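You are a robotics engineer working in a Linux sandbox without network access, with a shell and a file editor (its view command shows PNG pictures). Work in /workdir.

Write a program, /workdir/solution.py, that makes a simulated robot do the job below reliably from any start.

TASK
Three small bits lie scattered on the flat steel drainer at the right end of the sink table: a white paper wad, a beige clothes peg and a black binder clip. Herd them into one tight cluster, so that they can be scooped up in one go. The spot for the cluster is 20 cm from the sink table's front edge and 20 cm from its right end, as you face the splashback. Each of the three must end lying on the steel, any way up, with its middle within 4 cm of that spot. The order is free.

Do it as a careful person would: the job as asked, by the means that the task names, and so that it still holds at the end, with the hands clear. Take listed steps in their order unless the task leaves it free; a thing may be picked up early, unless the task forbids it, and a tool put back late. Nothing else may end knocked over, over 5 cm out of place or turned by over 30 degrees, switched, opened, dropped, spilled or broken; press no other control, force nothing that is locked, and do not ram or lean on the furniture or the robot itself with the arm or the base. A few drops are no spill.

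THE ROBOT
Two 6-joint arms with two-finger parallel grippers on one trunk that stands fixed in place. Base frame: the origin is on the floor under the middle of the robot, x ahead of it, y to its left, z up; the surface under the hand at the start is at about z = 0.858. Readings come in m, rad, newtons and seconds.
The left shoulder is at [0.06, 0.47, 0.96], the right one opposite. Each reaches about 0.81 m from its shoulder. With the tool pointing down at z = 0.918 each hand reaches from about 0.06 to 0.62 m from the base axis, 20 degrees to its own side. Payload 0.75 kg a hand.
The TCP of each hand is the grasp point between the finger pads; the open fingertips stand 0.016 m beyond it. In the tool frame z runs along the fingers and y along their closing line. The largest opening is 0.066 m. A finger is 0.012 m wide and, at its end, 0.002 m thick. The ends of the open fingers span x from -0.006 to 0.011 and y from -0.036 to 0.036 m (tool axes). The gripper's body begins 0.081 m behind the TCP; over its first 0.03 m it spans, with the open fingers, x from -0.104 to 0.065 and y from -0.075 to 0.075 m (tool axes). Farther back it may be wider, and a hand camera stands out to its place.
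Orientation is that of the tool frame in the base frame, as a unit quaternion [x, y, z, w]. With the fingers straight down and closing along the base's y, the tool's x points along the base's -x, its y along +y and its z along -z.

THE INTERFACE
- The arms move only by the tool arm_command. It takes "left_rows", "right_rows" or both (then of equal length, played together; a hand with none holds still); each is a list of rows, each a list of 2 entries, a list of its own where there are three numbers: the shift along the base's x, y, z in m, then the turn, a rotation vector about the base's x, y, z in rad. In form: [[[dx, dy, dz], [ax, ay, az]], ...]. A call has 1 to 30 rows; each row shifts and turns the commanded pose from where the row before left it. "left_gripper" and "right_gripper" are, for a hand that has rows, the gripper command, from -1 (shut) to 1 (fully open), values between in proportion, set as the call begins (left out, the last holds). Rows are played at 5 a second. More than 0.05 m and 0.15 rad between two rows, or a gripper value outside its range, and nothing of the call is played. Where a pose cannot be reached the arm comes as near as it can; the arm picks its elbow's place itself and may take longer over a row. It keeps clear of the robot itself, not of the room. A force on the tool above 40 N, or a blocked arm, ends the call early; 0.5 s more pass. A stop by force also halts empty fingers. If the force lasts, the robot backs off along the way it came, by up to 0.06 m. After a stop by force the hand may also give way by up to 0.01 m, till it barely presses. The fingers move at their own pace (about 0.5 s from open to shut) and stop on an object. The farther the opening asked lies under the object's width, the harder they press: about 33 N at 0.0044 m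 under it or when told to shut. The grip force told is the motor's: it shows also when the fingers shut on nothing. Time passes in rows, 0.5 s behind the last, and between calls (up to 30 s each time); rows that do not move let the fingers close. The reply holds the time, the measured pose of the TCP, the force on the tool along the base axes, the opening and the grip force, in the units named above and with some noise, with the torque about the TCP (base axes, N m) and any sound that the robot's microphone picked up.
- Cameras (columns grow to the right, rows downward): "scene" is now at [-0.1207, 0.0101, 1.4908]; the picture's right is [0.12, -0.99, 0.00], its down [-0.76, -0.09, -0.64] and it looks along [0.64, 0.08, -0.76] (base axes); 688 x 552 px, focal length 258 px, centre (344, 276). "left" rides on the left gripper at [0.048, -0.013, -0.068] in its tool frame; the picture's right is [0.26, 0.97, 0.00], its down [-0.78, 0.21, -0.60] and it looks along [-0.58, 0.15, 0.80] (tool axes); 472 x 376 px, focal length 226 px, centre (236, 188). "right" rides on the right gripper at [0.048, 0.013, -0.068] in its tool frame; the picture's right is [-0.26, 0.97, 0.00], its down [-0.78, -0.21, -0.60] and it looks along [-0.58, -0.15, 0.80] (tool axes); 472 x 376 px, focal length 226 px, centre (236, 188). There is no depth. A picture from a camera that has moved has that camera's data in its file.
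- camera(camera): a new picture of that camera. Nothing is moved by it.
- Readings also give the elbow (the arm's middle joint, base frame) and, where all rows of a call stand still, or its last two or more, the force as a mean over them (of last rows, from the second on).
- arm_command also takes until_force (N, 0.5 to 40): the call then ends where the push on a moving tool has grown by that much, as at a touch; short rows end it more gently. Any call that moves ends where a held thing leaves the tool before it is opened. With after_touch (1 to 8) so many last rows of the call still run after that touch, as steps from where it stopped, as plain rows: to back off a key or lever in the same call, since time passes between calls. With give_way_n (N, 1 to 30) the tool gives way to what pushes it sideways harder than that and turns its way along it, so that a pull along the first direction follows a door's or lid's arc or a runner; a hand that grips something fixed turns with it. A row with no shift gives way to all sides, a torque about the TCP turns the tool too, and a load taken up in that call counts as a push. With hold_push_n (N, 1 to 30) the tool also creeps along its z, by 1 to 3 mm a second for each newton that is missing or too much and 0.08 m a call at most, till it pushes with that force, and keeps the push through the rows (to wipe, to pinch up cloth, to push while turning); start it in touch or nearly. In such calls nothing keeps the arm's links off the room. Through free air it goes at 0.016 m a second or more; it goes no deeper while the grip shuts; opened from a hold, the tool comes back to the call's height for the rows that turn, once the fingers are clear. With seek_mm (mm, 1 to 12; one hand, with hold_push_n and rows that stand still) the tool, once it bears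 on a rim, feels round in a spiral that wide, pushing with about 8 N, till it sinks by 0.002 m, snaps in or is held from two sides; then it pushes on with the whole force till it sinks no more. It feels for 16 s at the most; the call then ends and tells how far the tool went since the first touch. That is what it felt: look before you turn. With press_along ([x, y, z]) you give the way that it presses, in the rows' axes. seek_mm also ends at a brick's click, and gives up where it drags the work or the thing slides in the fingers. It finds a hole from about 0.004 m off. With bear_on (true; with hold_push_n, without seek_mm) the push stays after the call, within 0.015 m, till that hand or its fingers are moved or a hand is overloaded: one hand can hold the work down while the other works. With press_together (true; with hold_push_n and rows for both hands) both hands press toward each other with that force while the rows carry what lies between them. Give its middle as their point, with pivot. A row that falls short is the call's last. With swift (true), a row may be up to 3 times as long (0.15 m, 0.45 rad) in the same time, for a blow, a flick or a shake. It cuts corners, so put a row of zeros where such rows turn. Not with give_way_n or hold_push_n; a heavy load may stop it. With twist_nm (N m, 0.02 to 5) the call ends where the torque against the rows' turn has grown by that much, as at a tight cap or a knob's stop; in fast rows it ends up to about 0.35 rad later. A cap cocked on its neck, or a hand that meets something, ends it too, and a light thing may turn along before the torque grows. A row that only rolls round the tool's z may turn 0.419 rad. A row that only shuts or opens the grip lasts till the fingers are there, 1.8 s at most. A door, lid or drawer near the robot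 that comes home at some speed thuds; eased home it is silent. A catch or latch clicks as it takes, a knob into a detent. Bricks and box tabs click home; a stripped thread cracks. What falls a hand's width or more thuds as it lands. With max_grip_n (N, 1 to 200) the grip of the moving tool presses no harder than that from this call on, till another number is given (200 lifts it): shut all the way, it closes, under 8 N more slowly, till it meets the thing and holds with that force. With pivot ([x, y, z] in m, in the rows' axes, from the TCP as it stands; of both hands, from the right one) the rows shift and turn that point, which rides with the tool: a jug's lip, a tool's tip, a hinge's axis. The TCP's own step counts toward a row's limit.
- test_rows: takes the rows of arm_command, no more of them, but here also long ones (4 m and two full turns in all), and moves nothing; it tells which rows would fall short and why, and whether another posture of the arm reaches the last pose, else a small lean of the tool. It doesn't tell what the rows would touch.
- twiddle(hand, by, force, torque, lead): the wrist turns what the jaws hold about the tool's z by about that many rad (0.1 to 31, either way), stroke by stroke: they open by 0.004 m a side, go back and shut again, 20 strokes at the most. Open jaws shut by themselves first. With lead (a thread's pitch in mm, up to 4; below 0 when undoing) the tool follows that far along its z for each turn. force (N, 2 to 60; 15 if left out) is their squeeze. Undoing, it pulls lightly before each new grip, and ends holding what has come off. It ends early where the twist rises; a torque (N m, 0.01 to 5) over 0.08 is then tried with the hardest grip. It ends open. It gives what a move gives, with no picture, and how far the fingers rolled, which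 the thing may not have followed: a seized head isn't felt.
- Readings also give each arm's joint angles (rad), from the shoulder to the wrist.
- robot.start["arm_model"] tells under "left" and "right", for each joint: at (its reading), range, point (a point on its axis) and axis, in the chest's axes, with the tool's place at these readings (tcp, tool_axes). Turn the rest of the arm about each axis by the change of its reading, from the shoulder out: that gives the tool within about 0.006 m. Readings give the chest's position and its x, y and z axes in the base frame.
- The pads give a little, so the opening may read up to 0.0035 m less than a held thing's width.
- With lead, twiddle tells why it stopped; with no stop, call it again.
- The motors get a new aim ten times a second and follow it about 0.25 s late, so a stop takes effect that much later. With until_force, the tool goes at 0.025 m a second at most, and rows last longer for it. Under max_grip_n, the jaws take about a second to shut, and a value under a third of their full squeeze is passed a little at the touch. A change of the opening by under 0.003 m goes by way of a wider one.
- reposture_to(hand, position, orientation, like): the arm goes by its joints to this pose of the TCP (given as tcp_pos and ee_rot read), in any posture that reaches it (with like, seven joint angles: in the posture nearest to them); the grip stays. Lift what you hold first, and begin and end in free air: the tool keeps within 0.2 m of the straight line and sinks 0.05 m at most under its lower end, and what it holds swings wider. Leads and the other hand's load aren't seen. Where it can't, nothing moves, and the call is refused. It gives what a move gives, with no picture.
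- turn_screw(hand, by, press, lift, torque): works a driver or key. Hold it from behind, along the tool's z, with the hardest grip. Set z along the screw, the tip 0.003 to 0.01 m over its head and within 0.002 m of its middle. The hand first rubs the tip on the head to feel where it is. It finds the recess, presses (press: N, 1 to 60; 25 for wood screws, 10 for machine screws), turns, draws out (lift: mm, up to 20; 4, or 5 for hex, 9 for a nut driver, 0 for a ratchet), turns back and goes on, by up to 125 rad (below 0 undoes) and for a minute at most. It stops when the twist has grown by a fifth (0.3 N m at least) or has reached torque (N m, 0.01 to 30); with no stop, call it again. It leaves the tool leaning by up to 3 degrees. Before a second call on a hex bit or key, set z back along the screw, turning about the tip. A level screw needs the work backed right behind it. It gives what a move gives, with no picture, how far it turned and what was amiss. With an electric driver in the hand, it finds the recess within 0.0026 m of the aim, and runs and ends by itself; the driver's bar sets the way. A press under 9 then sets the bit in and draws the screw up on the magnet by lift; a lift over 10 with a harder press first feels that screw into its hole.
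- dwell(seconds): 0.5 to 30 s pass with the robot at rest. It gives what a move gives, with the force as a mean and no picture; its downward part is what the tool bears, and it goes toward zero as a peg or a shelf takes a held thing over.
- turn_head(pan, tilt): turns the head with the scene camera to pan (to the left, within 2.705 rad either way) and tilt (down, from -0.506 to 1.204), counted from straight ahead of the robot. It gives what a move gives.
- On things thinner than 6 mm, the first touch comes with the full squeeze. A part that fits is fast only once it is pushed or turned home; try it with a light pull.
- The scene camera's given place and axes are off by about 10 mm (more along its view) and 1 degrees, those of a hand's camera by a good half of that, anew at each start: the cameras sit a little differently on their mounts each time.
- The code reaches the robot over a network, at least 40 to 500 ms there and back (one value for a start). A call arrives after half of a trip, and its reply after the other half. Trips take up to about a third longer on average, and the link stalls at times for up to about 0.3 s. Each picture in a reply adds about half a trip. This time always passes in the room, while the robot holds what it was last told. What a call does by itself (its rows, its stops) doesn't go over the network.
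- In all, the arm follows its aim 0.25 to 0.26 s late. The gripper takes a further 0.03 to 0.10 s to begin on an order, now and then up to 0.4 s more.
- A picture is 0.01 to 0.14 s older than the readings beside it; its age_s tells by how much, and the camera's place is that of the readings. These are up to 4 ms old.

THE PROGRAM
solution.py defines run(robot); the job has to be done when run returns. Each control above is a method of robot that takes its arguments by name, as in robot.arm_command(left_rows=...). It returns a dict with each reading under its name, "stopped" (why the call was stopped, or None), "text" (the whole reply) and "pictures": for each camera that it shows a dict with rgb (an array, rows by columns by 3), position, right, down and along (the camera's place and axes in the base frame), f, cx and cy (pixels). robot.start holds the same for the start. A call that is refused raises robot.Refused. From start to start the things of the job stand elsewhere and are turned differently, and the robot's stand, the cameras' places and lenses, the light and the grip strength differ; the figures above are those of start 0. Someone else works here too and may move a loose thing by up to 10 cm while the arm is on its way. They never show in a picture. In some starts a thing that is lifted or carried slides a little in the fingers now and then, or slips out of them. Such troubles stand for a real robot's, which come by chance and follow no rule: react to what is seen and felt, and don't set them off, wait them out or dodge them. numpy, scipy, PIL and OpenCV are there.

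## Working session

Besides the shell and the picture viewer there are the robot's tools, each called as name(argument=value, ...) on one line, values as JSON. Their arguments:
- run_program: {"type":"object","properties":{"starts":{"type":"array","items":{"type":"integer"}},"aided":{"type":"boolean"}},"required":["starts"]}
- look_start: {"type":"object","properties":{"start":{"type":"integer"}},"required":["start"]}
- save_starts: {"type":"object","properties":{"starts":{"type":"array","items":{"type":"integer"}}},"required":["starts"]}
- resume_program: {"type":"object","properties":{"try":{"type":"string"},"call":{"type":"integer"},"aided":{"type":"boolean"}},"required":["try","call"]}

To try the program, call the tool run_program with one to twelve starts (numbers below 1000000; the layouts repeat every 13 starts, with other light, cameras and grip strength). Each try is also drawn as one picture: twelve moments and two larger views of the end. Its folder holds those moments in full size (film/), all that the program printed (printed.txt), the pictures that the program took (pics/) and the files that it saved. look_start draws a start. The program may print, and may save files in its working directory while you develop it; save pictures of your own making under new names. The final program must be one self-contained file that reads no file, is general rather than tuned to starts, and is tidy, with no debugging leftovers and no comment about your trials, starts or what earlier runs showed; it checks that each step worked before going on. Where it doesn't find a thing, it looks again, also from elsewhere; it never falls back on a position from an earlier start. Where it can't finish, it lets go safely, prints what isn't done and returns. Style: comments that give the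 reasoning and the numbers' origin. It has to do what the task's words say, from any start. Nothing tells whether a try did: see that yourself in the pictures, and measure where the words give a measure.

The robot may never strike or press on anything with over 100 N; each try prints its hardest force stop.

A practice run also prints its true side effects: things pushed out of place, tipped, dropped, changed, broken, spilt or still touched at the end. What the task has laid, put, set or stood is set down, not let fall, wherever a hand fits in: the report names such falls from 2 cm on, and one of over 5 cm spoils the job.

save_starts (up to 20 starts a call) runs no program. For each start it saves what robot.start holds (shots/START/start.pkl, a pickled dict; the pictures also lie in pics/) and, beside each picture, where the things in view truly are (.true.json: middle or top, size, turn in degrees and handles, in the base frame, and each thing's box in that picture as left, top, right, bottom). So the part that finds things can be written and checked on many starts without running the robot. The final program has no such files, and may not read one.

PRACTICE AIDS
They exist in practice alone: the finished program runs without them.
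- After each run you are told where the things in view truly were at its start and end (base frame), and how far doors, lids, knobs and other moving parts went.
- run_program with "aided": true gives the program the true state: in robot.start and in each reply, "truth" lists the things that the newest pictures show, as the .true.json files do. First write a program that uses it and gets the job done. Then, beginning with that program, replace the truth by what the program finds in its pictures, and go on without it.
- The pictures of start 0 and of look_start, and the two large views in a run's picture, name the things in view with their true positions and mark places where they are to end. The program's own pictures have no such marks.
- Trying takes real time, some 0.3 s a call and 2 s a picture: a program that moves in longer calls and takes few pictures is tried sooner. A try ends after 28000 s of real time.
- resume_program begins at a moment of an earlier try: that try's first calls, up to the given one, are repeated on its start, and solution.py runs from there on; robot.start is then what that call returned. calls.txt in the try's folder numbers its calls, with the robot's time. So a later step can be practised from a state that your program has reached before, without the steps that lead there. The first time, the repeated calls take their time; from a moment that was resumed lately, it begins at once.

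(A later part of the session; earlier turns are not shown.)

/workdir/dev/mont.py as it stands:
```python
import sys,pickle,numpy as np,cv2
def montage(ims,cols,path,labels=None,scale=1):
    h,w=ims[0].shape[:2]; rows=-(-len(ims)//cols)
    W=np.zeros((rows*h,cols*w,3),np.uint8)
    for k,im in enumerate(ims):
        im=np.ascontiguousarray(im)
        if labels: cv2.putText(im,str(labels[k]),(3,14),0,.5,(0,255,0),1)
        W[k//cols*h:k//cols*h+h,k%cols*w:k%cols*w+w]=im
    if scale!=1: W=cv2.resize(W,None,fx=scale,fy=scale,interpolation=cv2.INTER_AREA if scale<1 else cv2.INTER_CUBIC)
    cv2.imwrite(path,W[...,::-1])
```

```bash
cd /workdir; cat > dev/p1_arm.py <<'E'
import cv2
import numpy as np
from scipy import ndimage, optimize
from scipy.spatial.transform import Rotation

STEEL_Z = 0.858
UP = np.array([0.0, 0.0, 1.0])


def unit(angle):
    return np.stack([np.cos(angle), np.sin(angle)], -1)


def left_of(v):
    return np.stack([-v[..., 1], v[..., 0]], -1)


def bearing(v):
    return np.arctan2(v[..., 1], v[..., 0])


def wrap(angle):
    return (angle + np.pi) % (2 * np.pi) - np.pi


def turn(vector):
    return Rotation.from_rotvec(vector).as_matrix()


def turn_between(a, b):
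    """Rotation vector, in base axes, that takes orientation a to b."""
    return Rotation.from_matrix(b @ a.T).as_rotvec()


def tool_axes(facing, lean=(0.0, 0.0)):
    """Fingers down, the hand camera looking towards `facing`; then the tips swung out by the angle vector `lean`."""
    ahead = np.append(unit(facing), 0.0)
    upright = np.column_stack([-ahead, np.cross(UP, ahead), -UP])
    return turn([lean[1], -lean[0], 0.0]) @ upright


class Blocked(Exception):
    """An arm did not get where it was sent."""


class Arm:
    """One arm, steered by the point midway between its fingertips."""

    TIP = np.array([0.0, 0.0, 0.016])   # fingertips beyond the TCP
    JOINTS = [0, 1, 3, 4, 5, 6]         # the third of the seven readings is a dummy
    OPEN = 0.066

    def __init__(self, robot, side):
        self.robot, self.side = robot, side
        start = robot.start
        model = start["arm_model"][side]
        chest, origin = np.array(start["chest axes"]).T, np.array(start["chest position"])
        self.zero = np.array(model["at"])[self.JOINTS]
        self.pivots = np.array(model["point"])[self.JOINTS] @ chest.T + origin
        self.axes = np.array(model["axis"])[self.JOINTS] @ chest.T
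        self.axes /= np.linalg.norm(self.axes, axis=1, keepdims=True)
        self.tcp0 = chest @ model["tcp"] + origin
        self.rot0 = Rotation.from_matrix(chest @ np.array(model["tool_axes"]).T).as_matrix()
        self.shoulder = self.pivots[1]
        self.hand_length = np.linalg.norm(self.tcp0 + self.rot0 @ self.TIP - self.pivots[4])
        self.read(start)
        self.aim = self.q.copy()    # joint angles of the commanded pose
        self.sag = np.zeros(6)      # middle of each joint's dead band, learnt on the way

    def forward(self, q):
        """TCP, tool axes and Jacobian at joint angles q."""
        rot, shift, columns = np.eye(3), np.zeros(3), []
        for pivot, axis, angle in zip(self.pivots, self.axes, q - self.zero):
            columns.append((rot @ pivot + shift, rot @ axis))
            step = turn(axis * angle)
            shift = shift + rot @ (pivot - step @ pivot)
            rot = rot @ step
        tcp = rot @ self.tcp0 + shift
        return tcp, rot @ self.rot0, np.array([[*np.cross(a, tcp - p), *a] for p, a in columns]).T

    def inverse(self, tip, rot, q):
        """Joint angles nearest to q that put the fingertips at this pose."""
        q = np.array(q, float)
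        for _ in range(40):
            tcp, now, jac = self.forward(q)
            miss = np.append(tip - rot @ self.TIP - tcp, turn_between(now, rot))
            if np.abs(miss).max() < 1e-5:
                return q
            step = np.linalg.solve(jac.T @ jac + 1e-6 * np.eye(6), jac.T @ miss)
            q += step * min(1.0, 0.3 / np.abs(step).max())
        raise Blocked(f"the {self.side} arm cannot reach {np.round(tip, 3)}")

    def read(self, reply):
        self.rot = Rotation.from_quat(reply[self.side + "_ee_rot"]).as_matrix()
        self.tip = np.array(reply[self.side + "_tcp_pos"]) + self.rot @ self.TIP
        self.lift = reply[self.side + "_ft_force"][2]
        self.width = reply[self.side + "_width"]
        self.q = np.array(reply[self.side + "_joint angles"])[self.JOINTS]
        try:    # the pose reads finer than the joint angles do
            self.q = self.inverse(self.tip, self.rot, self.q)
        except Blocked:
            pass

    def dead_band(self, q):
        """Half width and middle of each joint's dead band (rad), as measured by swinging the joints to and fro.

        The shoulder's grows with its load, that is with the hand's distance."""
        far = np.linalg.norm((self.forward(q)[0] - self.shoulder)[:2])
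        half = np.array([0.0025, 0.008 + 0.026 * far, 0.007, 0.004, 0.006, 0.002])
        return half, self.sag + [0.0, 0.055 * (far - 0.38), 0.0, 0.0, 0.0, 0.0]

    def follow(self, path, width=None, free=True):
        """Play a list of joint vectors, one a row, leading each joint by its dead band."""
        half, middle = self.dead_band(self.q)
        side = np.clip((self.q - self.aim - middle) / half, -1, 1)
        aims, before = [], self.q
        for q in path:
            # A joint that hardly has to move is left in peace: 3 mrad are under 2 mm at the tips.
            sure = np.clip(np.abs(q - before) * len(path) / 0.003, 0, 1)
            side = side * (1 - sure) - sure * np.sign(q - before)
            half, middle = self.dead_band(q)
            if not aims:    # the first row only takes up the slack
                aims.append(before - self.dead_band(before)[1] - side * half)
            aims.append(q - middle - side * half)
            before = q
        rows = []
        tcp, rot, _ = self.forward(self.aim)
        for aim in aims:
            next_tcp, next_rot, _ = self.forward(aim)
            shift, swing = next_tcp - tcp, turn_between(rot, next_rot)
            parts = int(max(np.linalg.norm(shift) / 0.049, np.linalg.norm(swing) / 0.147)) + 1
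            rows += [[(shift / parts).tolist(), (swing / parts).tolist()]] * parts
            tcp, rot = next_tcp, next_rot
        grip = {} if width is None else {self.side + "_gripper": 2 * width / self.OPEN - 1}
        for first in range(0, len(rows), 30):
            reply = self.robot.arm_command(**{self.side + "_rows": rows[first:first + 30]}, **grip)
            self.read(reply)
            if reply["stopped"]:
                self.aim = self.q.copy()
                raise Blocked(f"the {self.side} arm was stopped: {reply['stopped']}")
        self.aim = aims[-1]
        if free:
            self.sag += self.q - path[-1]

    def line(self, tip, rot, pace=0.015, **how):
        """Straight to a pose, `pace` metres a row."""
        shift, swing = np.asarray(tip) - self.tip, turn_between(self.rot, rot)
        rows = int(max(np.linalg.norm(shift) / pace, np.linalg.norm(swing) / 0.1)) + 1
        path = [self.q]
        for part in np.arange(1, rows + 1) / rows:
            path.append(self.inverse(self.tip + part * shift, turn(part * swing) @ self.rot, path[-1]))
        self.follow(path[1:], **how)

    def swing(self, tip, rot, **how):
        """To a pose by the joints, which keeps the way within reach and the wrist within its range."""
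        mirror = -self.axes[0, 2]
        out = bearing(np.asarray(tip) - self.shoulder)
        seed = np.array([-mirror * out, 0.4, 1.4, 0.0, 1.3, mirror * wrap(bearing(-rot[:, 0]) - out)])
        goal = self.inverse(tip, rot, seed)
        rows = int(np.abs(goal - self.q).max() / 0.09) + 2
        self.follow(list(np.linspace(self.q, goal, rows + 1)[1:]), **how)
E
cat > dev/dbg.py <<'E'
import pickle as _pk
np.set_printoptions(suppress=True,linewidth=200,precision=4)
LOG=[]
class Spy:
    def __init__(s,r): s._r=r; s.start=r.start; s.Refused=r.Refused; s.T={}; s._t(r.start); LOG.append(dict(r.start,call='start'))
    def _t(s,r):
        s.seen=set()
        for t in r.get('truth',[]): s.T[t['name']]=t; s.seen.add(t['name'])
    def __getattr__(s,n):
        def f(**k):
            r=getattr(s._r,n)(**k); s._t(r)
            LOG.append(dict({a:b for a,b in r.items() if a!='text'},call=n,args=k)); return r
        return f
def note(tag,**k): LOG.append(dict(call='note',tag=tag,**k))
def dump(): _pk.dump(LOG,open('log.pkl','wb'))
E
cat > dev/e4.py <<'E'
def run(robot):
    robot=Spy(robot)
    try: main(robot)
    finally: dump()
def park(A):
    if A.tip[2]<.94: A.line([*A.tip[:2],.96],A.rot)
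    A.swing([.28,.42,1.09] if A.side=='left' else [.25,-.30,1.09],tool_axes(0.),width=.066)
def main(robot):
    rng=np.random.default_rng(int(abs(robot.start['left_tcp_pos'][0])*1e4+robot.start['pictures']['scene']['rgb'].sum()%1000))
    L=Arm(robot,'left'); R=Arm(robot,'right')
    park(R); park(L); robot.turn_head(pan=0.,tilt=.9); robot.camera(camera='scene')
    dr=robot.T['drainer']['top']; goal=np.array([dr[0]-.14,dr[1]-.01])
    for name,A in (('binder clip',L),('clothes peg',L),('goal',L),('paper wad',R),('goal',R)):
        if name=='paper wad': park(L)
        c=np.array(robot.T[name]['centre'][:2]) if name in robot.T else goal+([-.143,-.012] if name!='goal' else 0)
        out=c-A.shoulder[:2]; r=np.linalg.norm(out); out/=r
        lean=max(.1,np.arcsin(np.clip((r+.02-.575)/.216,0,.55)))
        O=tool_axes(bearing(out)+rng.uniform(-1.5,1.5),out*lean)
        for t,f in (([*c,.95],A.swing),([*c,.895],A.line)):
            f(np.array(t),O,width=.066); print(name,A.side,((A.tip-t)*1000).round(1),end=' | ')
        robot.camera(camera=A.side); note('look',name=name,side=A.side,tip=A.tip,rot=A.rot,width=A.width)
        if name=='goal':
            A.line([*c,.875],O,width=.015); F=A.lift; print(((A.tip-[*c,.875])*1000).round(1),end=' ')
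            A.line([*c,.852],O,pace=.004,free=False); print('touch %.4f'%A.tip[2],'lean',round(lean,2),F,A.lift,end='')
            A.line([*c,.89],O,free=False)
        A.line([*c,.95],O); print(A.sag.round(3))
    park(R); robot.camera(camera='scene')
E
cat dev/p1_arm.py dev/dbg.py dev/e4.py > solution.py
cat > dev/t1.py <<'E'
import sys,pickle; sys.path.insert(0,'dev')
from p1_arm import *
class R: start=pickle.load(open('shots/0/start.pkl','rb'))
for s in('left','right'):
    A=Arm(R,s); mirror=-A.axes[0,2]; out=bearing(A.tip-A.shoulder)
    print(A.q, -mirror*out, mirror*wrap(bearing(-A.rot[:,0])-out), A.hand_length, A.shoulder)
print(tool_axes(0.,(0.3,0)).round(2))
E
python3 dev/t1.py
```

```text
[ 6.87742368e-01  4.79879766e-02  1.54214204e+00 -6.84799892e-04
  1.56326901e+00  6.85199001e-01] 0.6875210946243401 0.6855530951970437 0.21581263567136533 [0.060094 0.469888 0.9601  ]
[1.05609645 0.32077043 1.04029777 0.00274662 1.79345573 1.05374851] 1.0571377903975903 1.0551778085872439 0.21571667137274983 [ 0.059906 -0.470112  0.9601  ]
[[-0.96  0.    0.3 ]
 [ 0.    1.    0.  ]
 [-0.3   0.   -0.96]]
```

run_program(starts=[13,14,15,16,17,18,19,20,21,22,23,24], aided=true)

```text
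start 13: the program ran to its end; ended at 55 s after 33 calls; force stops 0; side effects: none; picture: runs/006_start13/film.png
truly, at the start (base frame, m): drainer top [0.54, -0.02, 0.858], turned -90.0 degrees; clothes peg middle [0.426, 0.067, 0.863], turned 160.0 degrees; binder clip middle [0.231, 0.218, 0.866], turned 31.0 degrees
truly, at the end (base frame, m): drainer top [0.54, -0.02, 0.858], turned -90.0 degrees; clothes peg middle [0.426, 0.067, 0.863], turned 160.0 degrees; binder clip middle [0.264, 0.172, 0.866], turned 32.0 degrees; roller brush middle [0.435, 0.429, 0.712], turned to 0.0 degrees (shut 0.0, open 360.0)
truly, parts that move: roller brush turns from 0 (shut) to 360 (open) degrees: 0 at the start, 0 to 0 on the way, 0 at the end
binder clip left [-1.3  6.4 -1.4] | binder clip left [-2.2 -1.6 -0.4] | [-0.017  0.001  0.003  0.021  0.018 -0.025]
clothes peg left [-4.9 -4.  -4.5] | clothes peg left [ 1.2 -1.1  0.6] | [-0.007 -0.002  0.018  0.018  0.002 -0.004]
goal left [-1.5 -0.4 -2.4] | goal left [-0.1 -0.5  1.5] | [-0.8  0.7 -2.7] touch 0.8631 lean 0.23 6.0 19.7[-0.006  0.01   0.001  0.014  0.018 -0.008]
paper wad right [-4.7 -6.7 -0.8] | paper wad right [-1.9 -0.4 -1.6] | [-0.005 -0.003  0.004  0.016  0.008 -0.01 ]
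goal right [-1.4 -0.1 -2.6] | goal right [ 2.4 -0.5 -0. ] | [ 0.6 -0.5  0.2] touch 0.8604 lean 0.1 6.6 17.0[ 0.005 -0.008  0.027 -0.01  -0.016  0.005]

start 14: the program ran to its end; ended at 73 s after 33 calls; force stops 0; side effects: none; picture: runs/006_start14/film.png
truly, at the start (base frame, m): drainer top [0.54, -0.02, 0.858], turned -90.0 degrees; clothes peg middle [0.539, 0.104, 0.863], turned 156.0 degrees; binder clip middle [0.318, 0.081, 0.866], turned 46.0 degrees; roller brush middle [0.435, 0.429, 0.712], turned to 0.0 degrees (shut 0.0, open 360.0)
truly, at the end (base frame, m): drainer top [0.54, -0.02, 0.858], turned -90.0 degrees; clothes peg middle [0.539, 0.104, 0.863], turned 156.0 degrees; binder clip middle [0.318, 0.081, 0.866], turned 46.0 degrees; roller brush middle [0.435, 0.429, 0.712], turned to 0.0 degrees (shut 0.0, open 360.0)
truly, parts that move: roller brush turns from 0 (shut) to 360 (open) degrees: 0 at the start, 0 to 0 on the way, 0 at the end
binder clip left [-2.9  4.9  0.3] | binder clip left [-0.1  0.1 -0.2] | [-0.007  0.022 -0.025  0.02   0.034 -0.017]
clothes peg left [-0.1 -1.1  1.6] | clothes peg left [1.1 0.7 0.5] | [ 0.    -0.003  0.02  -0.013 -0.013  0.004]
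goal left [-2.2 -0.5  7.4] | goal left [-0.9  1.4 -7.5] | [ 0.   0.7 -0.4] touch 0.8568 lean 0.23 5.3 14.8[-0.007  0.002  0.016  0.019 -0.006 -0.012]
paper wad right [-4.5 -3.8 -5. ] | paper wad right [-1.  -1.4  0.7] | [-0.008  0.019 -0.029  0.023  0.052 -0.019]
goal right [ 1.4  1.5 -1.1] | goal right [-0.6  1.6  1.3] | [ 2.4 -0.9  0.6] touch 0.8602 lean 0.1 6.7 17.9[-0.003 -0.003  0.035  0.006 -0.019  0.   ]

start 15: the program ran to its end; ended at 62 s after 33 calls; force stops 0; side effects: none; picture: runs/006_start15/film.png
truly, at the start (base frame, m): paper wad middle [0.307, -0.042, 0.862], turned -108.0 degrees; drainer top [0.59, -0.02, 0.858], turned -90.0 degrees; clothes peg middle [0.516, 0.095, 0.863], turned 137.0 degrees; binder clip middle [0.271, 0.13, 0.866], turned 27.0 degrees
truly, at the end (base frame, m): paper wad middle [0.307, -0.042, 0.862], turned -108.0 degrees; drainer top [0.59, -0.02, 0.858], turned -90.0 degrees; clothes peg middle [0.516, 0.095, 0.863], turned 137.0 degrees; binder clip middle [0.271, 0.13, 0.866], turned 27.0 degrees
truly, parts that move: roller brush turns from 0 (shut) to 360 (open) degrees: 0 at the start, 0 to 0 on the way, 0 at the end
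binder clip left [-2.3 -1.3 -2.5] | binder clip left [-3.8  1.  -0.7] | [ 0.005 -0.002  0.01  -0.016 -0.     0.016]
clothes peg left [-1.5 -0.6 -3.9] | clothes peg left [2.5 1.  0.4] | [-0.008  0.004  0.014  0.021 -0.006 -0.011]
goal left [0.5 2.1 4.2] | goal left [-3.1 -2.2 -4.7] | [ 1.2  1.  -0.6] touch 0.8638 lean 0.37 5.1 17.9[-0.004  0.008  0.001  0.011  0.    -0.007]
paper wad right [-1.2 -3.9 -2.7] | paper wad right [-2.9 -2.3 -0.5] | [-0.01   0.011 -0.012  0.016  0.035 -0.013]
goal right [-1.8  4.8 -1.4] | goal right [ 0.8 -3.5  1.6] | [-0.5  1.5 -3. ] touch 0.8585 lean 0.15 1.0 15.6[-0.005 -0.012  0.034  0.014 -0.012 -0.001]

start 16: the program ran to its end; ended at 61 s after 33 calls; force stops 0; side effects: none; picture: runs/006_start16/film.png
truly, at the start (base frame, m): paper wad middle [0.257, -0.042, 0.862], turned -108.0 degrees; drainer top [0.54, -0.02, 0.858], turned -90.0 degrees; clothes peg middle [0.448, 0.125, 0.863], turned 96.0 degrees; binder clip middle [0.271, 0.134, 0.866], turned 100.0 degrees
truly, at the end (base frame, m): drainer top [0.54, -0.02, 0.858], turned -90.0 degrees; clothes peg middle [0.448, 0.125, 0.863], turned 96.0 degrees; binder clip middle [0.271, 0.134, 0.866], turned 100.0 degrees; roller brush middle [0.435, 0.429, 0.712], turned to 0.0 degrees (shut 0.0, open 360.0)
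truly, parts that move: roller brush turns from 0 (shut) to 360 (open) degrees: 0 at the start, 0 to 0 on the way, 0 at the end
binder clip left [-3.3  2.7 -4.6] | binder clip left [-1.1 -0.6  1.8] | [-0.007  0.015 -0.015  0.021  0.032 -0.019]
clothes peg left [ 0.8  0.8 -0.8] | clothes peg left [ 0.9  0.4 -0.7] | [-0.001 -0.01   0.03  -0.001 -0.017 -0.002]
goal left [-2.9  1.4 -4.1] | goal left [ 2.  -0.8 -2.7] | [-1.2 -0.4  1.8] touch 0.8591 lean 0.23 6.1 14.9[-0.004 -0.007  0.033  0.016 -0.014 -0.006]
paper wad right [ 1.4 -4.  -6.1] | paper wad right [-1.3 -1.6  1.7] | [ 0.002 -0.008  0.01  -0.008 -0.004  0.008]
goal right [-0.3 -1.3 -1.6] | goal right [-2.4 -0.2 -1.6] | [ 0.  -0.1  1.1] touch 0.8591 lean 0.1 5.6 8.6[-0.011  0.016 -0.027  0.025  0.041 -0.017]

start 17: the program ran to its end; ended at 62 s after 33 calls; force stops 0; side effects: none; picture: runs/006_start17/film.png
truly, at the start (base frame, m): paper wad middle [0.257, -0.042, 0.862], turned -108.0 degrees; drainer top [0.54, -0.02, 0.858], turned -90.0 degrees; clothes peg middle [0.423, 0.138, 0.863], turned -81.0 degrees; binder clip middle [0.327, 0.11, 0.866], turned 105.0 degrees; roller brush middle [0.435, 0.429, 0.712], turned to 0.0 degrees (shut 0.0, open 360.0)
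truly, at the end (base frame, m): paper wad middle [0.257, -0.042, 0.862], turned -108.0 degrees; drainer top [0.54, -0.02, 0.858], turned -90.0 degrees; clothes peg middle [0.423, 0.138, 0.863], turned -81.0 degrees; binder clip middle [0.265, 0.047, 0.866], turned 79.0 degrees; roller brush middle [0.435, 0.429, 0.712], turned to 0.0 degrees (shut 0.0, open 360.0)
truly, parts that move: roller brush turns from 0 (shut) to 360 (open) degrees: 0 at the start, 0 to 0 on the way, 0 at the end
binder clip left [-3.7  3.9 -1.8] | binder clip left [-0.9 -1.1 -1. ] | [-0.011  0.015 -0.014  0.025  0.029 -0.023]
clothes peg left [-0.   0.1 -1.2] | clothes peg left [ 1.5 -0.6  1.4] | [ 0.005 -0.007  0.015 -0.008 -0.005  0.009]
goal left [ 0.6  3.4 -4.8] | goal left [-0.3 -2.  -1.5] | [ 0.  -1.   0.4] touch 0.8605 lean 0.23 6.3 16.7[ 0.003 -0.006  0.034 -0.008 -0.022  0.   ]
paper wad right [-1.9 -5.6 -4.1] | paper wad right [-1.   2.1  0.2] | [ 0.003 -0.006  0.007 -0.01   0.001  0.004]
goal right [-3.2 -1.3 -5.5] | goal right [3.3 1.1 1.2] | [-1.9  0.4  0.3] touch 0.8606 lean 0.1 6.3 17.0[ 0.001 -0.019  0.044  0.007 -0.02  -0.   ]

start 18: the program ran to its end; ended at 72 s after 33 calls; force stops 0; side effects: none; picture: runs/006_start18/film.png
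truly, at the start (base frame, m): drainer top [0.54, -0.02, 0.858], turned -90.0 degrees; clothes peg middle [0.493, 0.088, 0.863], turned 152.0 degrees; binder clip middle [0.243, 0.089, 0.866], turned 125.0 degrees; roller brush middle [0.435, 0.429, 0.712], turned to 0.0 degrees (shut 0.0, open 360.0)
truly, at the end (base frame, m): drainer top [0.54, -0.02, 0.858], turned -90.0 degrees; clothes peg middle [0.493, 0.088, 0.863], turned 152.0 degrees; binder clip middle [0.243, 0.089, 0.866], turned 125.0 degrees; roller brush middle [0.435, 0.429, 0.712], turned to 0.0 degrees (shut 0.0, open 360.0)
truly, parts that move: roller brush turns from 0 (shut) to 360 (open) degrees: 0 at the start, 0 to 0 on the way, 0 at the end
binder clip left [-0.7  4.3 -2.1] | binder clip left [-2.  -1.5 -0.2] | [-0.005 -0.006  0.013  0.003 -0.004 -0.011]
clothes peg left [-3.8 -2.7 -5.6] | clothes peg left [-1.   3.5  1.1] | [-0.006  0.036 -0.049  0.019  0.049 -0.01 ]
goal left [0.5 0.6 2.7] | goal left [-0.1  0.6 -1.6] | [ 2.1  0.7 -0.3] touch 0.8572 lean 0.23 5.5 14.5[ 0.    -0.013  0.057 -0.003 -0.033 -0.001]
paper wad right [-2.2 -3.4 -3.6] | paper wad right [-1.5 -0.5 -0.4] | [-0.006 -0.004  0.007  0.011  0.002 -0.009]
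goal right [-4.   1.  -3.9] | goal right [ 3.2 -1.4  0.2] | [-2.1 -0.4 -3.2] touch 0.8603 lean 0.1 4.1 13.9[-0.008  0.007 -0.004  0.024  0.01  -0.007]

start 19: the program ran to its end; ended at 68 s after 33 calls; force stops 0; side effects: none; picture: runs/006_start19/film.png
truly, at the start (base frame, m): drainer top [0.54, -0.02, 0.858], turned -90.0 degrees; clothes peg middle [0.468, 0.157, 0.863], turned 110.0 degrees; binder clip middle [0.317, 0.049, 0.866], turned 120.0 degrees
truly, at the end (base frame, m): paper wad middle [0.257, -0.042, 0.862], turned -108.0 degrees; drainer top [0.54, -0.02, 0.858], turned -90.0 degrees; clothes peg middle [0.468, 0.157, 0.863], turned 110.0 degrees; binder clip middle [0.317, 0.049, 0.866], turned 120.0 degrees; roller brush middle [0.435, 0.429, 0.712], turned to 0.0 degrees (shut 0.0, open 360.0)
truly, parts that move: roller brush turns from 0 (shut) to 360 (open) degrees: 0 at the start, 0 to 0 on the way, 0 at the end
binder clip left [-2.9  3.5 -1.5] | binder clip left [-2.  -1.8 -1.2] | [-0.003 -0.001  0.011  0.007 -0.002 -0.007]
clothes peg left [-1.6 -0.5 -1.8] | clothes peg left [ 0.8  0.6 -0.4] | [ 0.004 -0.006  0.022 -0.005 -0.009  0.007]
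goal left [ 1.1  1.5 -2.7] | goal left [-1.   0.6  1.4] | [-0.2  0.3 -0.5] touch 0.8621 lean 0.23 5.7 20.2[-0.007  0.005  0.012  0.016  0.004 -0.012]
paper wad right [-3.2 -5.1 -4.8] | paper wad right [0.2 0.7 0.6] | [-0.002 -0.006  0.01   0.004 -0.001 -0.01 ]
goal right [-1.  -1.5 -3.7] | goal right [1.4 1.5 2.1] | [-1.6  0.1 -0.2] touch 0.8590 lean 0.1 6.2 13.9[-0.001 -0.002  0.012  0.005 -0.003 -0.004]

start 20: the program ran to its end; ended at 64 s after 33 calls; force stops 0; side effects: none; picture: runs/006_start20/film.png
truly, at the start (base frame, m): paper wad middle [0.257, -0.092, 0.862], turned -108.0 degrees; drainer top [0.54, -0.07, 0.858], turned -90.0 degrees; clothes peg middle [0.299, 0.113, 0.863], turned 134.0 degrees; binder clip middle [0.227, 0.134, 0.866], turned -36.0 degrees; roller brush middle [0.435, 0.379, 0.712], turned to 0.0 degrees (shut 0.0, open 360.0)
truly, at the end (base frame, m): paper wad middle [0.257, -0.092, 0.862], turned -108.0 degrees; drainer top [0.54, -0.07, 0.858], turned -90.0 degrees; clothes peg middle [0.299, 0.113, 0.863], turned 134.0 degrees; binder clip middle [0.227, 0.134, 0.866], turned -36.0 degrees; roller brush middle [0.435, 0.379, 0.712], turned to 0.0 degrees (shut 0.0, open 360.0)
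truly, parts that move: roller brush turns from 0 (shut) to 360 (open) degrees: 0 at the start, 0 to 0 on the way, 0 at the end
binder clip left [ 0.   6.3 -4.2] | binder clip left [-3.3 -1.1  0.8] | [-0.    -0.004  0.009 -0.008 -0.003  0.005]
clothes peg left [-2.3  1.  -2.7] | clothes peg left [ 0.1 -1.4  3.2] | [-0.009  0.008 -0.008  0.02   0.029 -0.019]
goal left [-2.2 -2.3 -2.3] | goal left [2.  0.7 3.2] | [-1.2 -0.5 -1.1] touch 0.8609 lean 0.44 4.1 15.6[-0.007  0.036 -0.056  0.024  0.059 -0.016]
paper wad right [-4.2 -4.8 -3. ] | paper wad right [-1.2 -0.6  0.8] | [-0.008  0.013 -0.018  0.018  0.036 -0.017]
goal right [-0.3  1.2 -2.4] | goal right [0.4 1.2 0.7] | [ 0.2 -1.3 -0.3] touch 0.8571 lean 0.1 5.4 15.8[ 0.002 -0.003  0.013 -0.003 -0.006  0.002]

start 21: the program ran to its end; ended at 73 s after 33 calls; force stops 0; side effects: none; picture: runs/006_start21/film.png
truly, at the start (base frame, m): paper wad middle [0.257, -0.042, 0.862], turned -108.0 degrees; drainer top [0.54, -0.02, 0.858], turned -90.0 degrees; clothes peg middle [0.311, 0.017, 0.863], turned -162.0 degrees; binder clip middle [0.228, 0.154, 0.866], turned 94.0 degrees; roller brush middle [0.435, 0.429, 0.712], turned to 0.0 degrees (shut 0.0, open 360.0)
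truly, at the end (base frame, m): paper wad middle [0.257, -0.042, 0.862], turned -108.0 degrees; drainer top [0.54, -0.02, 0.858], turned -90.0 degrees; clothes peg middle [0.311, 0.017, 0.863], turned -162.0 degrees; binder clip middle [0.228, 0.154, 0.866], turned 94.0 degrees; roller brush middle [0.435, 0.429, 0.712], turned to 0.0 degrees (shut 0.0, open 360.0)
truly, parts that move: roller brush turns from 0 (shut) to 360 (open) degrees: 0 at the start, 0 to 0 on the way, 0 at the end
binder clip left [0.6 7.9 1.1] | binder clip left [-1.9 -0.9 -1.4] | [-0.01   0.004  0.001  0.016  0.013 -0.019]
clothes peg left [-4.7 -1.9 -2.3] | clothes peg left [2.  0.  2.1] | [-0.004  0.016 -0.012  0.019  0.025 -0.008]
goal left [1.3 1.3 0.3] | goal left [-1.5  0.4 -4.9] | [ 0.6 -1.3  5.9] touch 0.8612 lean 0.23 6.1 18.5[-0.005  0.036 -0.05   0.02   0.049 -0.01 ]
paper wad right [-3.7 -2.9 -2.9] | paper wad right [-1.7 -1.7  0.2] | [-0.01   0.006 -0.009  0.023  0.022 -0.024]
goal right [-1.2  1.3 -3.6] | goal right [-0.4 -0.6  3.3] | [-1.  -3.2 -2.8] touch 0.8592 lean 0.1 3.4 17.5[-0.008  0.035 -0.058  0.02   0.064 -0.013]

start 22: the program crashed; ended at 27 s after 14 calls; force stops 1, the hardest at 40 N; side effects: none; picture: runs/006_start22/film.png
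truly, at the start (base frame, m): paper wad middle [0.307, 0.008, 0.862], turned -108.0 degrees; drainer top [0.59, 0.03, 0.858], turned -90.0 degrees; clothes peg middle [0.523, 0.105, 0.863], turned 52.0 degrees; binder clip middle [0.39, 0.1, 0.866], turned -104.0 degrees
truly, at the end (base frame, m): drainer top [0.59, 0.03, 0.858], turned -90.0 degrees; clothes peg middle [0.523, 0.105, 0.863], turned 52.0 degrees; binder clip middle [0.39, 0.1, 0.866], turned -104.0 degrees
truly, parts that move: roller brush turns from 0 (shut) to 360 (open) degrees: 0 at the start, 0 to 0 on the way, 0 at the end
binder clip left [-4.5  0.9 -3.1] | binder clip left [ 0.7 -0.4  0.5] | [-0.006  0.003  0.006  0.01   0.008 -0.009]
clothes peg left [-1.5 -0.3 -3.6] | clothes peg left [1.1 0.  6.2] | [-0.006  0.011  0.001  0.017  0.018 -0.005]
goal left [ 2.4 -4.7  7.4] | Traceback (most recent call last):
  File "<frozen runpy>", line 203, in _run_module_as_main
  File "<frozen runpy>", line 88, in _run_code
  File "solution.py", line 179, in run
    try: main(robot)
         ~~~~^^^^^^^
  File "solution.py", line 196, in main
    f(np.array(t),O,width=.066); print(name,A.side,((A.tip-t)*1000).round(1),end=' | ')
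    ~^^^^^^^^^^^^^^^^^^^^^^^^^^
  File "solution.py", line 152, in line
    self.follow(path[1:], **how)
    ~~~~~~~~~~~^^^^^^^^^^^^^^^^^
  File "solution.py", line 140, in follow
    raise Blocked(f"the {self.side} arm was stopped: {reply['stopped']}")
<run_path>.Blocked: the left arm was stopped: stopped in row 1 (left hand): the force on the tool passed its limit at 40 N (the readings are from after the stop); the commanded pose is now the measured one

start 23: the program ran to its end; ended at 63 s after 33 calls; force stops 0; side effects: none; picture: runs/006_start23/film.png
truly, at the start (base frame, m): drainer top [0.54, -0.02, 0.858], turned -90.0 degrees; clothes peg middle [0.456, 0.159, 0.863], turned 136.0 degrees; binder clip middle [0.332, 0.15, 0.866], turned 24.0 degrees
truly, at the end (base frame, m): drainer top [0.54, -0.02, 0.858], turned -90.0 degrees; clothes peg middle [0.456, 0.159, 0.863], turned 136.0 degrees; binder clip middle [0.332, 0.15, 0.866], turned 24.0 degrees; roller brush middle [0.435, 0.429, 0.712], turned to 0.0 degrees (shut 0.0, open 360.0)
truly, parts that move: roller brush turns from 0 (shut) to 360 (open) degrees: 0 at the start, 0 to 0 on the way, 0 at the end
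binder clip left [-3.7  6.1  2.7] | binder clip left [-0.7 -1.5 -2. ] | [-0.009  0.003  0.01   0.014  0.008 -0.015]
clothes peg left [-1.3 -0.3  0.1] | clothes peg left [ 3.4 -1.9  0.3] | [ 0.003  0.003  0.013 -0.007 -0.004  0.004]
goal left [-2.5  2.7  0. ] | goal left [ 2.2 -3.4 -1.4] | [ 1.1 -0.   1.8] touch 0.8598 lean 0.23 -0.5 8.7[ 0.003 -0.013  0.05  -0.009 -0.027 -0.002]
paper wad right [ 1.  -2.4 -2.6] | paper wad right [-2.4  0.6 -1. ] | [-0.003 -0.009  0.013  0.008 -0.001 -0.008]
goal right [ 1.2 -1.6 -5.7] | goal right [-1.7  0.6  2.7] | [-0.4 -0.2 -2. ] touch 0.8594 lean 0.1 4.3 16.7[-0.009  0.026 -0.044  0.019  0.051 -0.012]

start 24: the program ran to its end; ended at 67 s after 33 calls; force stops 0; side effects: none; picture: runs/006_start24/film.png
truly, at the start (base frame, m): drainer top [0.54, -0.07, 0.858], turned -90.0 degrees; clothes peg middle [0.445, 0.077, 0.863], turned 153.0 degrees; binder clip middle [0.299, 0.0, 0.866], turned -61.0 degrees; roller brush middle [0.435, 0.379, 0.712], turned to 0.0 degrees (shut 0.0, open 360.0)
truly, at the end (base frame, m): paper wad middle [0.257, -0.092, 0.862], turned -108.0 degrees; drainer top [0.54, -0.07, 0.858], turned -90.0 degrees; clothes peg middle [0.445, 0.077, 0.863], turned 153.0 degrees; binder clip middle [0.299, 0.0, 0.866], turned -61.0 degrees; roller brush middle [0.435, 0.379, 0.712], turned to 0.0 degrees (shut 0.0, open 360.0)
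truly, parts that move: roller brush turns from 0 (shut) to 360 (open) degrees: 0 at the start, 0 to 0 on the way, 0 at the end
binder clip left [-4.2  2.4 -5.6] | binder clip left [-1.3  0.4  1.1] | [ 0.004 -0.001  0.01  -0.013 -0.001  0.008]
clothes peg left [1.2 0.5 1.9] | clothes peg left [-1.   0.5 -2.8] | [-0.004 -0.008  0.03   0.005 -0.013 -0.006]
goal left [ 0.9 -1.5  2.1] | goal left [-3.1  3.3  1.1] | [-1.7 -0.2 -0.3] touch 0.8604 lean 0.44 5.2 17.1[-0.007  0.028 -0.041  0.021  0.053 -0.018]
paper wad right [-1.1 -1.6 -2.3] | paper wad right [-3.  -0.6  0.7] | [-0.001  0.004 -0.002  0.011  0.013 -0.007]
goal right [ 0.5 -1.6 -1.7] | goal right [ 0.6  1.  -1.2] | [0.1 0.1 1.4] touch 0.8590 lean 0.1 5.5 17.3[-0.001 -0.006  0.016 -0.    -0.007  0.002]
```

```bash
cd /workdir; cat > dev/a6.py <<'E'
import sys,pickle; sys.path.insert(0,'dev')
from p1_arm import *
np.set_printoptions(suppress=True,linewidth=200)
# replay rows; residual orientation (measured vs summed command) in tool frame / arm plane
for st in (21,18,22):
  L=pickle.load(open(f'runs/006_start{st}/log.pkl','rb'))
  class R: start=L[0]
  for h in('left','right'):
    A=Arm(R,h); p=np.array(L[0][h+'_tcp_pos']); Rc=Rotation.from_quat(L[0][h+'_ee_rot']).as_matrix()
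    print(st,h,L[0][h+'_ee_rot'])
    for r in L:
        if r['call']!='arm_command' or h+'_rows' not in r['args']: continue
        for d,a in r['args'][h+'_rows']: p=p+d; Rc=turn(a)@Rc
        A.read(r); e=turn_between(Rc,A.rot); out=bearing(A.tip-A.shoulder); B=np.array([[*unit(out),0],[*left_of(unit(out)),0],[0,0,1]])
        print('  n',len(r['args'][h+'_rows']),'face %4d'%np.degrees(bearing(-A.rot[:,0])),'out %4d'%np.degrees(out),'erot(rad,tan,z)',(B@e*1000).round(0),'world',(e*1000).round(0),'ep',(B@(np.array(r[h+'_tcp_pos'])-p)*1000).round(0),'q4 %.2f'%A.q[2],r[h+'_ft_force'])
    if st==22: break
E
python3 dev/a6.py | head -75
```

```text
21 left [0.0, 1.0, 0.004, -0.003]
  n 9 face    0 out  -13 erot(rad,tan,z) [-4. -1. -2.] world [-4. -0. -2.] ep [ 6. -2.  2.] q4 1.82 [12.0, -3.7, 6.1]
  n 12 face  -88 out  -61 erot(rad,tan,z) [-18.  -3.   3.] world [-11.  14.   3.] ep [-3.  3.  9.] q4 1.94 [0.9, -1.3, 6.8]
  n 5 face  -88 out  -62 erot(rad,tan,z) [-21.  -4.   2.] world [-13.  17.   2.] ep [-1.  1.  8.] q4 2.03 [2.1, -2.0, 7.3]
  n 5 face  -88 out  -61 erot(rad,tan,z) [-17.  36.  -6.] world [24. 32. -6.] ep [ -4.  -1. -10.] q4 1.92 [-0.6, 0.0, -10.7]
  n 11 face -117 out  -61 erot(rad,tan,z) [-18.  17.  -1.] world [ 7. 24. -1.] ep [-4. -3. -0.] q4 1.15 [-11.4, 19.8, -5.4]
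  n 5 face -118 out  -60 erot(rad,tan,z) [-21.  14.  -2.] world [ 2. 25. -2.] ep [-1. -3.  6.] q4 1.28 [1.6, -3.3, 6.9]
  n 5 face -117 out  -61 erot(rad,tan,z) [-14.  58.  -2.] world [44. 40. -2.] ep [ -2.   0. -22.] q4 1.16 [-0.4, 1.0, -8.8]
  n 8 face -121 out  -55 erot(rad,tan,z) [-19.  28.  -3.] world [12. 31. -3.] ep [-3. -1. -1.] q4 0.63 [-15.6, 21.4, -6.5]
  n 5 face -121 out  -55 erot(rad,tan,z) [-18.  25.   0.] world [10. 29.  0.] ep [-2.  0. -2.] q4 0.88 [5.8, -7.7, 5.5]
  n 3 face -121 out  -55 erot(rad,tan,z) [-12.  20.  -6.] world [ 9. 21. -6.] ep [-1. -2.  4.] q4 0.88 [2.8, -5.8, 6.1]
  n 9 face -121 out  -55 erot(rad,tan,z) [-20.   1.  -3.] world [-11.  17.  -3.] ep [-0. -1. 13.] q4 0.96 [8.1, -12.7, 18.5]
  n 3 face -121 out  -55 erot(rad,tan,z) [-18.  62.  -6.] world [41. 50. -6.] ep [ -4.  -0. -25.] q4 0.87 [-3.5, 5.0, -7.5]
  n 6 face -121 out  -55 erot(rad,tan,z) [-16.  25.  -7.] world [12. 27. -7.] ep [-1.  0. -2.] q4 0.64 [-18.7, 27.9, -8.5]
  n 18 face    0 out  -12 erot(rad,tan,z) [ -9.   0. -13.] world [ -9.   2. -13.] ep [ 6. -2.  4.] q4 1.87 [10.0, -2.9, 6.9]
21 right [0.0, 1.0, -0.005, -0.003]
  n 10 face    0 out   41 erot(rad,tan,z) [ 6. -2.  1.] world [6. 2. 1.] ep [ 5. -0.  3.] q4 1.74 [6.9, 7.6, 5.5]
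  n 14 face   80 out   65 erot(rad,tan,z) [23. 18. -7.] world [-7. 28. -7.] ep [-4. -1.  3.] q4 1.44 [-7.2, -14.3, -2.1]
  n 5 face   81 out   65 erot(rad,tan,z) [24.  2.  1.] world [ 9. 22.  1.] ep [-2. -1.  7.] q4 1.55 [2.4, 1.4, 5.2]
  n 5 face   81 out   65 erot(rad,tan,z) [23. 46. 10.] world [-32.  40.  10.] ep [ -2.  -0. -15.] q4 1.42 [0.4, -0.1, -7.7]
  n 14 face  127 out   52 erot(rad,tan,z) [15. 35. -4.] world [-19.  33.  -4.] ep [-2.  2.  0.] q4 0.81 [-15.4, -19.5, -6.0]
  n 5 face  128 out   52 erot(rad,tan,z) [17. 61. -2.] world [-38.  50.  -2.] ep [ -2.   1. -13.] q4 1.04 [13.5, 17.3, 1.8]
  n 3 face  128 out   52 erot(rad,tan,z) [21. 29.  0.] world [-10.  34.   0.] ep [-3. -0.  5.] q4 1.08 [-1.2, -2.6, 3.4]
  n 7 face  128 out   52 erot(rad,tan,z) [11. 30.  5.] world [-17.  27.   5.] ep [-3. -1. 12.] q4 1.09 [5.1, 4.2, 17.5]
  n 4 face  128 out   52 erot(rad,tan,z) [14. 72.  7.] world [-48.  55.   7.] ep [ -5.   1. -23.] q4 1.02 [-1.1, 0.2, -7.9]
  n 5 face  128 out   52 erot(rad,tan,z) [22. 74.  6.] world [-45.  62.   6.] ep [ -1.   2. -22.] q4 0.83 [0.3, 0.8, -7.7]
  n 25 face    0 out   41 erot(rad,tan,z) [10. -2.  9.] world [8. 5. 9.] ep [4. 1. 3.] q4 1.81 [8.3, 7.7, 5.0]
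18 left [0.0, 1.0, 0.003, -0.004]
  n 8 face    0 out  -12 erot(rad,tan,z) [-5.  0. -1.] world [-5.  1. -1.] ep [ 4. -1.  2.] q4 1.83 [9.9, -3.1, 5.4]
  n 13 face  -41 out  -64 erot(rad,tan,z) [-3.  1.  5.] world [-1.  3.  5.] ep [-6.  3.  1.] q4 1.69 [-6.5, 12.4, -3.3]
  n 5 face  -41 out  -64 erot(rad,tan,z) [-4. -9.  6.] world [-10.   0.   6.] ep [-1.  2.  6.] q4 1.76 [0.9, -1.5, 5.2]
  n 5 face  -41 out  -64 erot(rad,tan,z) [-6. 26. -6.] world [21. 16. -6.] ep [ -3.  -0. -12.] q4 1.66 [0.2, -0.7, -6.8]
  n 23 face -125 out  -41 erot(rad,tan,z) [-16.  31.  -1.] world [ 9. 34. -1.] ep [-2. -3. -1.] q4 0.54 [-22.8, 19.4, -6.5]
  n 5 face -126 out  -41 erot(rad,tan,z) [-17.  65.   1.] world [30. 60.  1.] ep [ -3.  -2. -22.] q4 0.89 [22.2, -19.0, 0.9]
  n 5 face -126 out  -41 erot(rad,tan,z) [-13.  25.  -6.] world [ 7. 28. -6.] ep [-2.  1. -1.] q4 0.61 [-22.5, 18.8, -8.1]
  n 27 face  -13 out  -55 erot(rad,tan,z) [ 1. 38. -1.] world [32. 21. -1.] ep [ -1.   1. -24.] q4 0.74 [13.5, -19.9, 2.6]
  n 5 face  -13 out  -55 erot(rad,tan,z) [ 4. -6. -2.] world [-3. -6. -2.] ep [-3. -0.  3.] q4 0.85 [0.8, -1.5, 5.0]
  n 3 face  -13 out  -55 erot(rad,tan,z) [-2. -6.  1.] world [-6. -2.  1.] ep [-2.  3.  3.] q4 0.89 [2.4, -3.2, 5.5]
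  n 7 face  -13 out  -55 erot(rad,tan,z) [  7. -10.   0.] world [ -4. -11.   0.] ep [-1.  3.  8.] q4 0.92 [8.2, -9.9, 14.5]
  n 4 face  -13 out  -56 erot(rad,tan,z) [-0. 45. -1.] world [37. 25. -1.] ep [ -5.  -1. -29.] q4 0.86 [-1.0, -0.4, -7.8]
  n 5 face  -13 out  -55 erot(rad,tan,z) [-1. -0. -2.] world [-1.  0. -2.] ep [-3. -2. -5.] q4 0.68 [-15.6, 20.5, -6.2]
  n 16 face    0 out  -12 erot(rad,tan,z) [-6. -3. -2.] world [-6. -1. -2.] ep [5. 1. 1.] q4 1.77 [9.8, -3.8, 6.3]
18 right [-0.002, 1.0, -0.004, -0.004]
  n 10 face    0 out   41 erot(rad,tan,z) [ 4. -8.  3.] world [ 8. -3.  3.] ep [4. 0. 3.] q4 1.75 [7.7, 6.9, 4.8]
  n 10 face   46 out   65 erot(rad,tan,z) [11.  7. -6.] world [-2. 13. -6.] ep [-5. -2.  4.] q4 1.45 [-6.2, -12.7, -1.9]
  n 5 face   46 out   65 erot(rad,tan,z) [16. -7. -1.] world [13. 12. -1.] ep [-2. -1.  8.] q4 1.55 [1.6, 2.2, 6.1]
  n 5 face   46 out   65 erot(rad,tan,z) [14. 31.  0.] world [-22.  25.   0.] ep [ -2.  -1. -14.] q4 1.43 [2.2, 0.7, -7.7]
  n 10 face   70 out   52 erot(rad,tan,z) [22.  4. -2.] world [10. 20. -2.] ep [-3.  3.  1.] q4 0.87 [-14.8, -18.6, -6.3]
  n 5 face   71 out   51 erot(rad,tan,z) [21.  9. -2.] world [ 6. 22. -2.] ep [-2.  1.  6.] q4 1.00 [1.8, 3.6, 5.9]
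  n 3 face   71 out   52 erot(rad,tan,z) [16.  9.  3.] world [ 2. 18.  3.] ep [-3. -2.  2.] q4 1.08 [5.0, 5.7, 4.1]
  n 6 face   70 out   52 erot(rad,tan,z) [22.  3.  8.] world [11. 19.  8.] ep [-2.  2. 11.] q4 1.09 [2.7, 4.5, 13.9]
  n 3 face   70 out   52 erot(rad,tan,z) [20. 47. -2.] world [-25.  45.  -2.] ep [ -4.   0. -23.] q4 1.02 [0.9, -0.8, -8.5]
  n 5 face   70 out   52 erot(rad,tan,z) [21. 27. -1.] world [-9. 33. -1.] ep [ -1.   0. -12.] q4 0.85 [-6.4, -8.1, -7.3]
  n 14 face    0 out   41 erot(rad,tan,z) [ 8. -7. 10.] world [11.  1. 10.] ep [6. 2. 5.] q4 1.74 [6.6, 7.9, 4.4]
22 left [0.0, 1.0, 0.004, -0.003]
  n 10 face    0 out  -12 erot(rad,tan,z) [-7.  3. -0.] world [-7.  4. -0.] ep [3. 0. 2.] q4 1.83 [11.1, -3.8, 7.8]
  n 12 face  -41 out  -48 erot(rad,tan,z) [-13.  13.   5.] world [ 1. 19.  5.] ep [-7.  2.  1.] q4 1.32 [-12.8, 14.2, -3.6]
  n 5 face  -41 out  -48 erot(rad,tan,z) [-13.  -3.  -3.] world [-11.   8.  -3.] ep [-2. -1.  6.] q4 1.41 [2.5, -4.3, 6.4]
  n 5 face  -41 out  -48 erot(rad,tan,z) [-13.  44.  -2.] world [25. 39. -2.] ep [ -3.   1. -19.] q4 1.29 [-1.9, 2.0, -9.1]
  n 13 face  -86 out  -38 erot(rad,tan,z) [-15.  20.  -1.] world [ 0. 25. -1.] ep [-3. -0. -2.] q4 0.63 [-26.5, 21.2, -9.7]
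  n 5 face  -87 out  -38 erot(rad,tan,z) [-20.  39.  -2.] world [ 9. 43. -2.] ep [ -3.   2. -10.] q4 0.84 [14.1, -10.4, 3.6]
  n 5 face  -86 out  -38 erot(rad,tan,z) [-16.  19.  -0.] world [-1. 24. -0.] ep [-4.  2. -2.] q4 0.66 [-27.7, 22.2, -8.9]
  n 6 face  -82 out  -49 erot(rad,tan,z) [-14.  52.  -9.] world [31. 45. -9.] ep [ -0.   1. -24.] q4 0.62 [17.7, -21.5, 5.3]
  n 6 face  -81 out  -49 erot(rad,tan,z) [-29. -34. -12.] world [-44.  -0. -12.] ep [ 8. -4. 72.] q4 0.62 [-5.2, 6.2, -2.8]
```

```bash
cd /workdir; cat > dev/a7.py <<'E'
import sys,pickle; sys.path.insert(0,'dev')
from p1_arm import *
np.set_printoptions(suppress=True,linewidth=200)
# Cartesian residual = J (sag + side*half) + tool-frame rotation + world shift
for h in('left','right'):
  X=[];Y=[]
  for st in range(13,25):
    L=pickle.load(open(f'runs/006_start{st}/log.pkl','rb'))
    class R: start=L[0]
    A=Arm(R,h); p=np.array(L[0][h+'_tcp_pos']); Rc=Rotation.from_quat(L[0][h+'_ee_rot']).as_matrix()
    for r in L:
        if r['call']!='arm_command' or h+'_rows' not in r['args']: continue
        for d,a in r['args'][h+'_rows']: p=p+d; Rc=turn(a)@Rc
        q0=A.q; A.read(r); dq=A.q-q0
        if r['stopped'] or A.tip[2]<.866 or abs(dq[1])<.006: continue
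        tcp,rot,Jm=A.forward(A.q); far=np.linalg.norm((tcp-A.shoulder)[:2])-.5
        s=-np.clip(dq/.004,-1,1)
        e=np.r_[np.array(r[h+'_tcp_pos'])-p,turn_between(Rc,A.rot)]
        F=np.c_[Jm,Jm*s,Jm[:,1]*far,Jm[:,1]*far*s[1],np.r_[np.zeros((3,3)),rot],np.r_[np.eye(3),np.zeros((3,3))]]
        w=np.array([1,1,1,.25,.25,.25]); X.append(F*w[:,None]); Y.append(e*w)
  X=np.array(X);Y=np.array(Y)
  for cols in (range(14),range(17),range(20)):
    cols=list(cols); c=np.linalg.lstsq(X[:,:,cols].reshape(-1,len(cols)),Y.ravel(),rcond=None)[0]
    res=(Y-X[:,:,cols]@c)*1000
    print(h,len(X),'rms',res.std(0).round(1),'max',np.abs(res).max(0).round(1),'\n   sag',(c[:6]*1000).round(1),'half',(c[6:12]*1000).round(1),'far',(c[12:14]*1000).round(0),'rest',(c[14:]*1000).round(1))
E
python3 dev/a7.py
```

```text
left 138 rms [1.5 1.2 4.4 2.1 3.5 0.9] max [ 4.4  3.7 25.6  8.7  9.5  3.1] 
   sag [-3.5 11.5 -2.8  9.  12.9 -6. ] half [ 2.3 17.3 11.6  1.2  8.6  4. ] far [55. 12.] rest []
left 138 rms [1.4 1.3 4.4 1.6 1.4 0.8] max [ 3.8  3.6 25.4  9.   7.2  2. ] 
   sag [ -0.4  16.9 -11.6   0.4  24.  792.8] half [ 2.7 17.6 10.9  1.1  7.8  3.5] far [42.  9.] rest [ 14.1 -13.2 793.7]
left 138 rms [1.1 1.2 4.4 1.6 1.4 0.8] max [ 3.   3.7 25.7  8.6  6.8  2. ] 
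   sag [  -1.1   21.5    5.7    0.4    1.8 1657.8] half [ 2.8 17.2 10.2  1.   5.8  3.4] far [37. 13.] rest [  15.   -13.3 1659.3   -0.6    0.2    7.2]
right 108 rms [1.4 1.3 4.6 2.7 3.8 0.8] max [ 3.6  4.4 19.3  8.8 11.   2. ] 
   sag [-3.   7.3 -4.   8.1 12.7 -5.1] half [ 2.4 16.2 12.   1.6  9.3  3.3] far [60.  0.] rest []
right 108 rms [1.1 1.4 4.5 1.8 1.4 0.8] max [ 3.3  4.3 18.9  7.1  5.7  1.9] 
   sag [   0.4   16.4  -19.3   -1.    32.6 -779.1] half [ 2.8 16.4 11.3  1.1  8.2  3. ] far [ 42. -10.] rest [-19.4 -14.8 779.2]
right 108 rms [0.9 1.1 4.6 1.8 1.4 0.8] max [ 2.7  4.3 19.   7.   5.7  1.8] 
   sag [ -0.4  21.7  -4.4  -1.2  11.2 895.2] half [ 2.9 16.2 10.4  1.1  6.4  2.9] far [34. -3.] rest [ -20.9  -14.2 -895.8   -1.    -0.5    6.9]
```

```bash
cd /workdir; cat > dev/a8.py <<'E'
import sys,pickle; sys.path.insert(0,'dev')
from mont import *
def rect(p,x0,x1,y0,y1,s=.002,z=.858):
    X,Y=np.meshgrid(np.arange(x1,x0,-s),np.arange(y1,y0,-s),indexing='ij')
    d=np.stack([X,Y,np.full_like(X,z)],-1)-p['position']; zz=d@p['along']
    return cv2.remap(p['rgb'],(p['cx']-.5+p['f']*(d@p['right'])/zz).astype('f4'),(p['cy']-.5+p['f']*(d@p['down'])/zz).astype('f4'),cv2.INTER_CUBIC)
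ims=[]
for st in range(13,25):
    L=pickle.load(open(f'runs/006_start{st}/log.pkl','rb'))
    r=[r for r in L if r['call']=='camera'][0]; p=r['pictures']['scene']
    im=rect(p,.1,1.0,-.4,.5)
    dr=[t for t in r['truth'] if t['name']=='drainer'][0]['top']
    x,y=dr[0]-.34,dr[1]-.21
    cv2.drawMarker(im,(round((.5-y)*500),round((1-x)*500)),(0,255,0),0,9)
    ims.append(im)
montage(ims,4,'pics/v.png',list(range(13,25)))
E
python3 dev/a8.py
```

```text
(no output)
```

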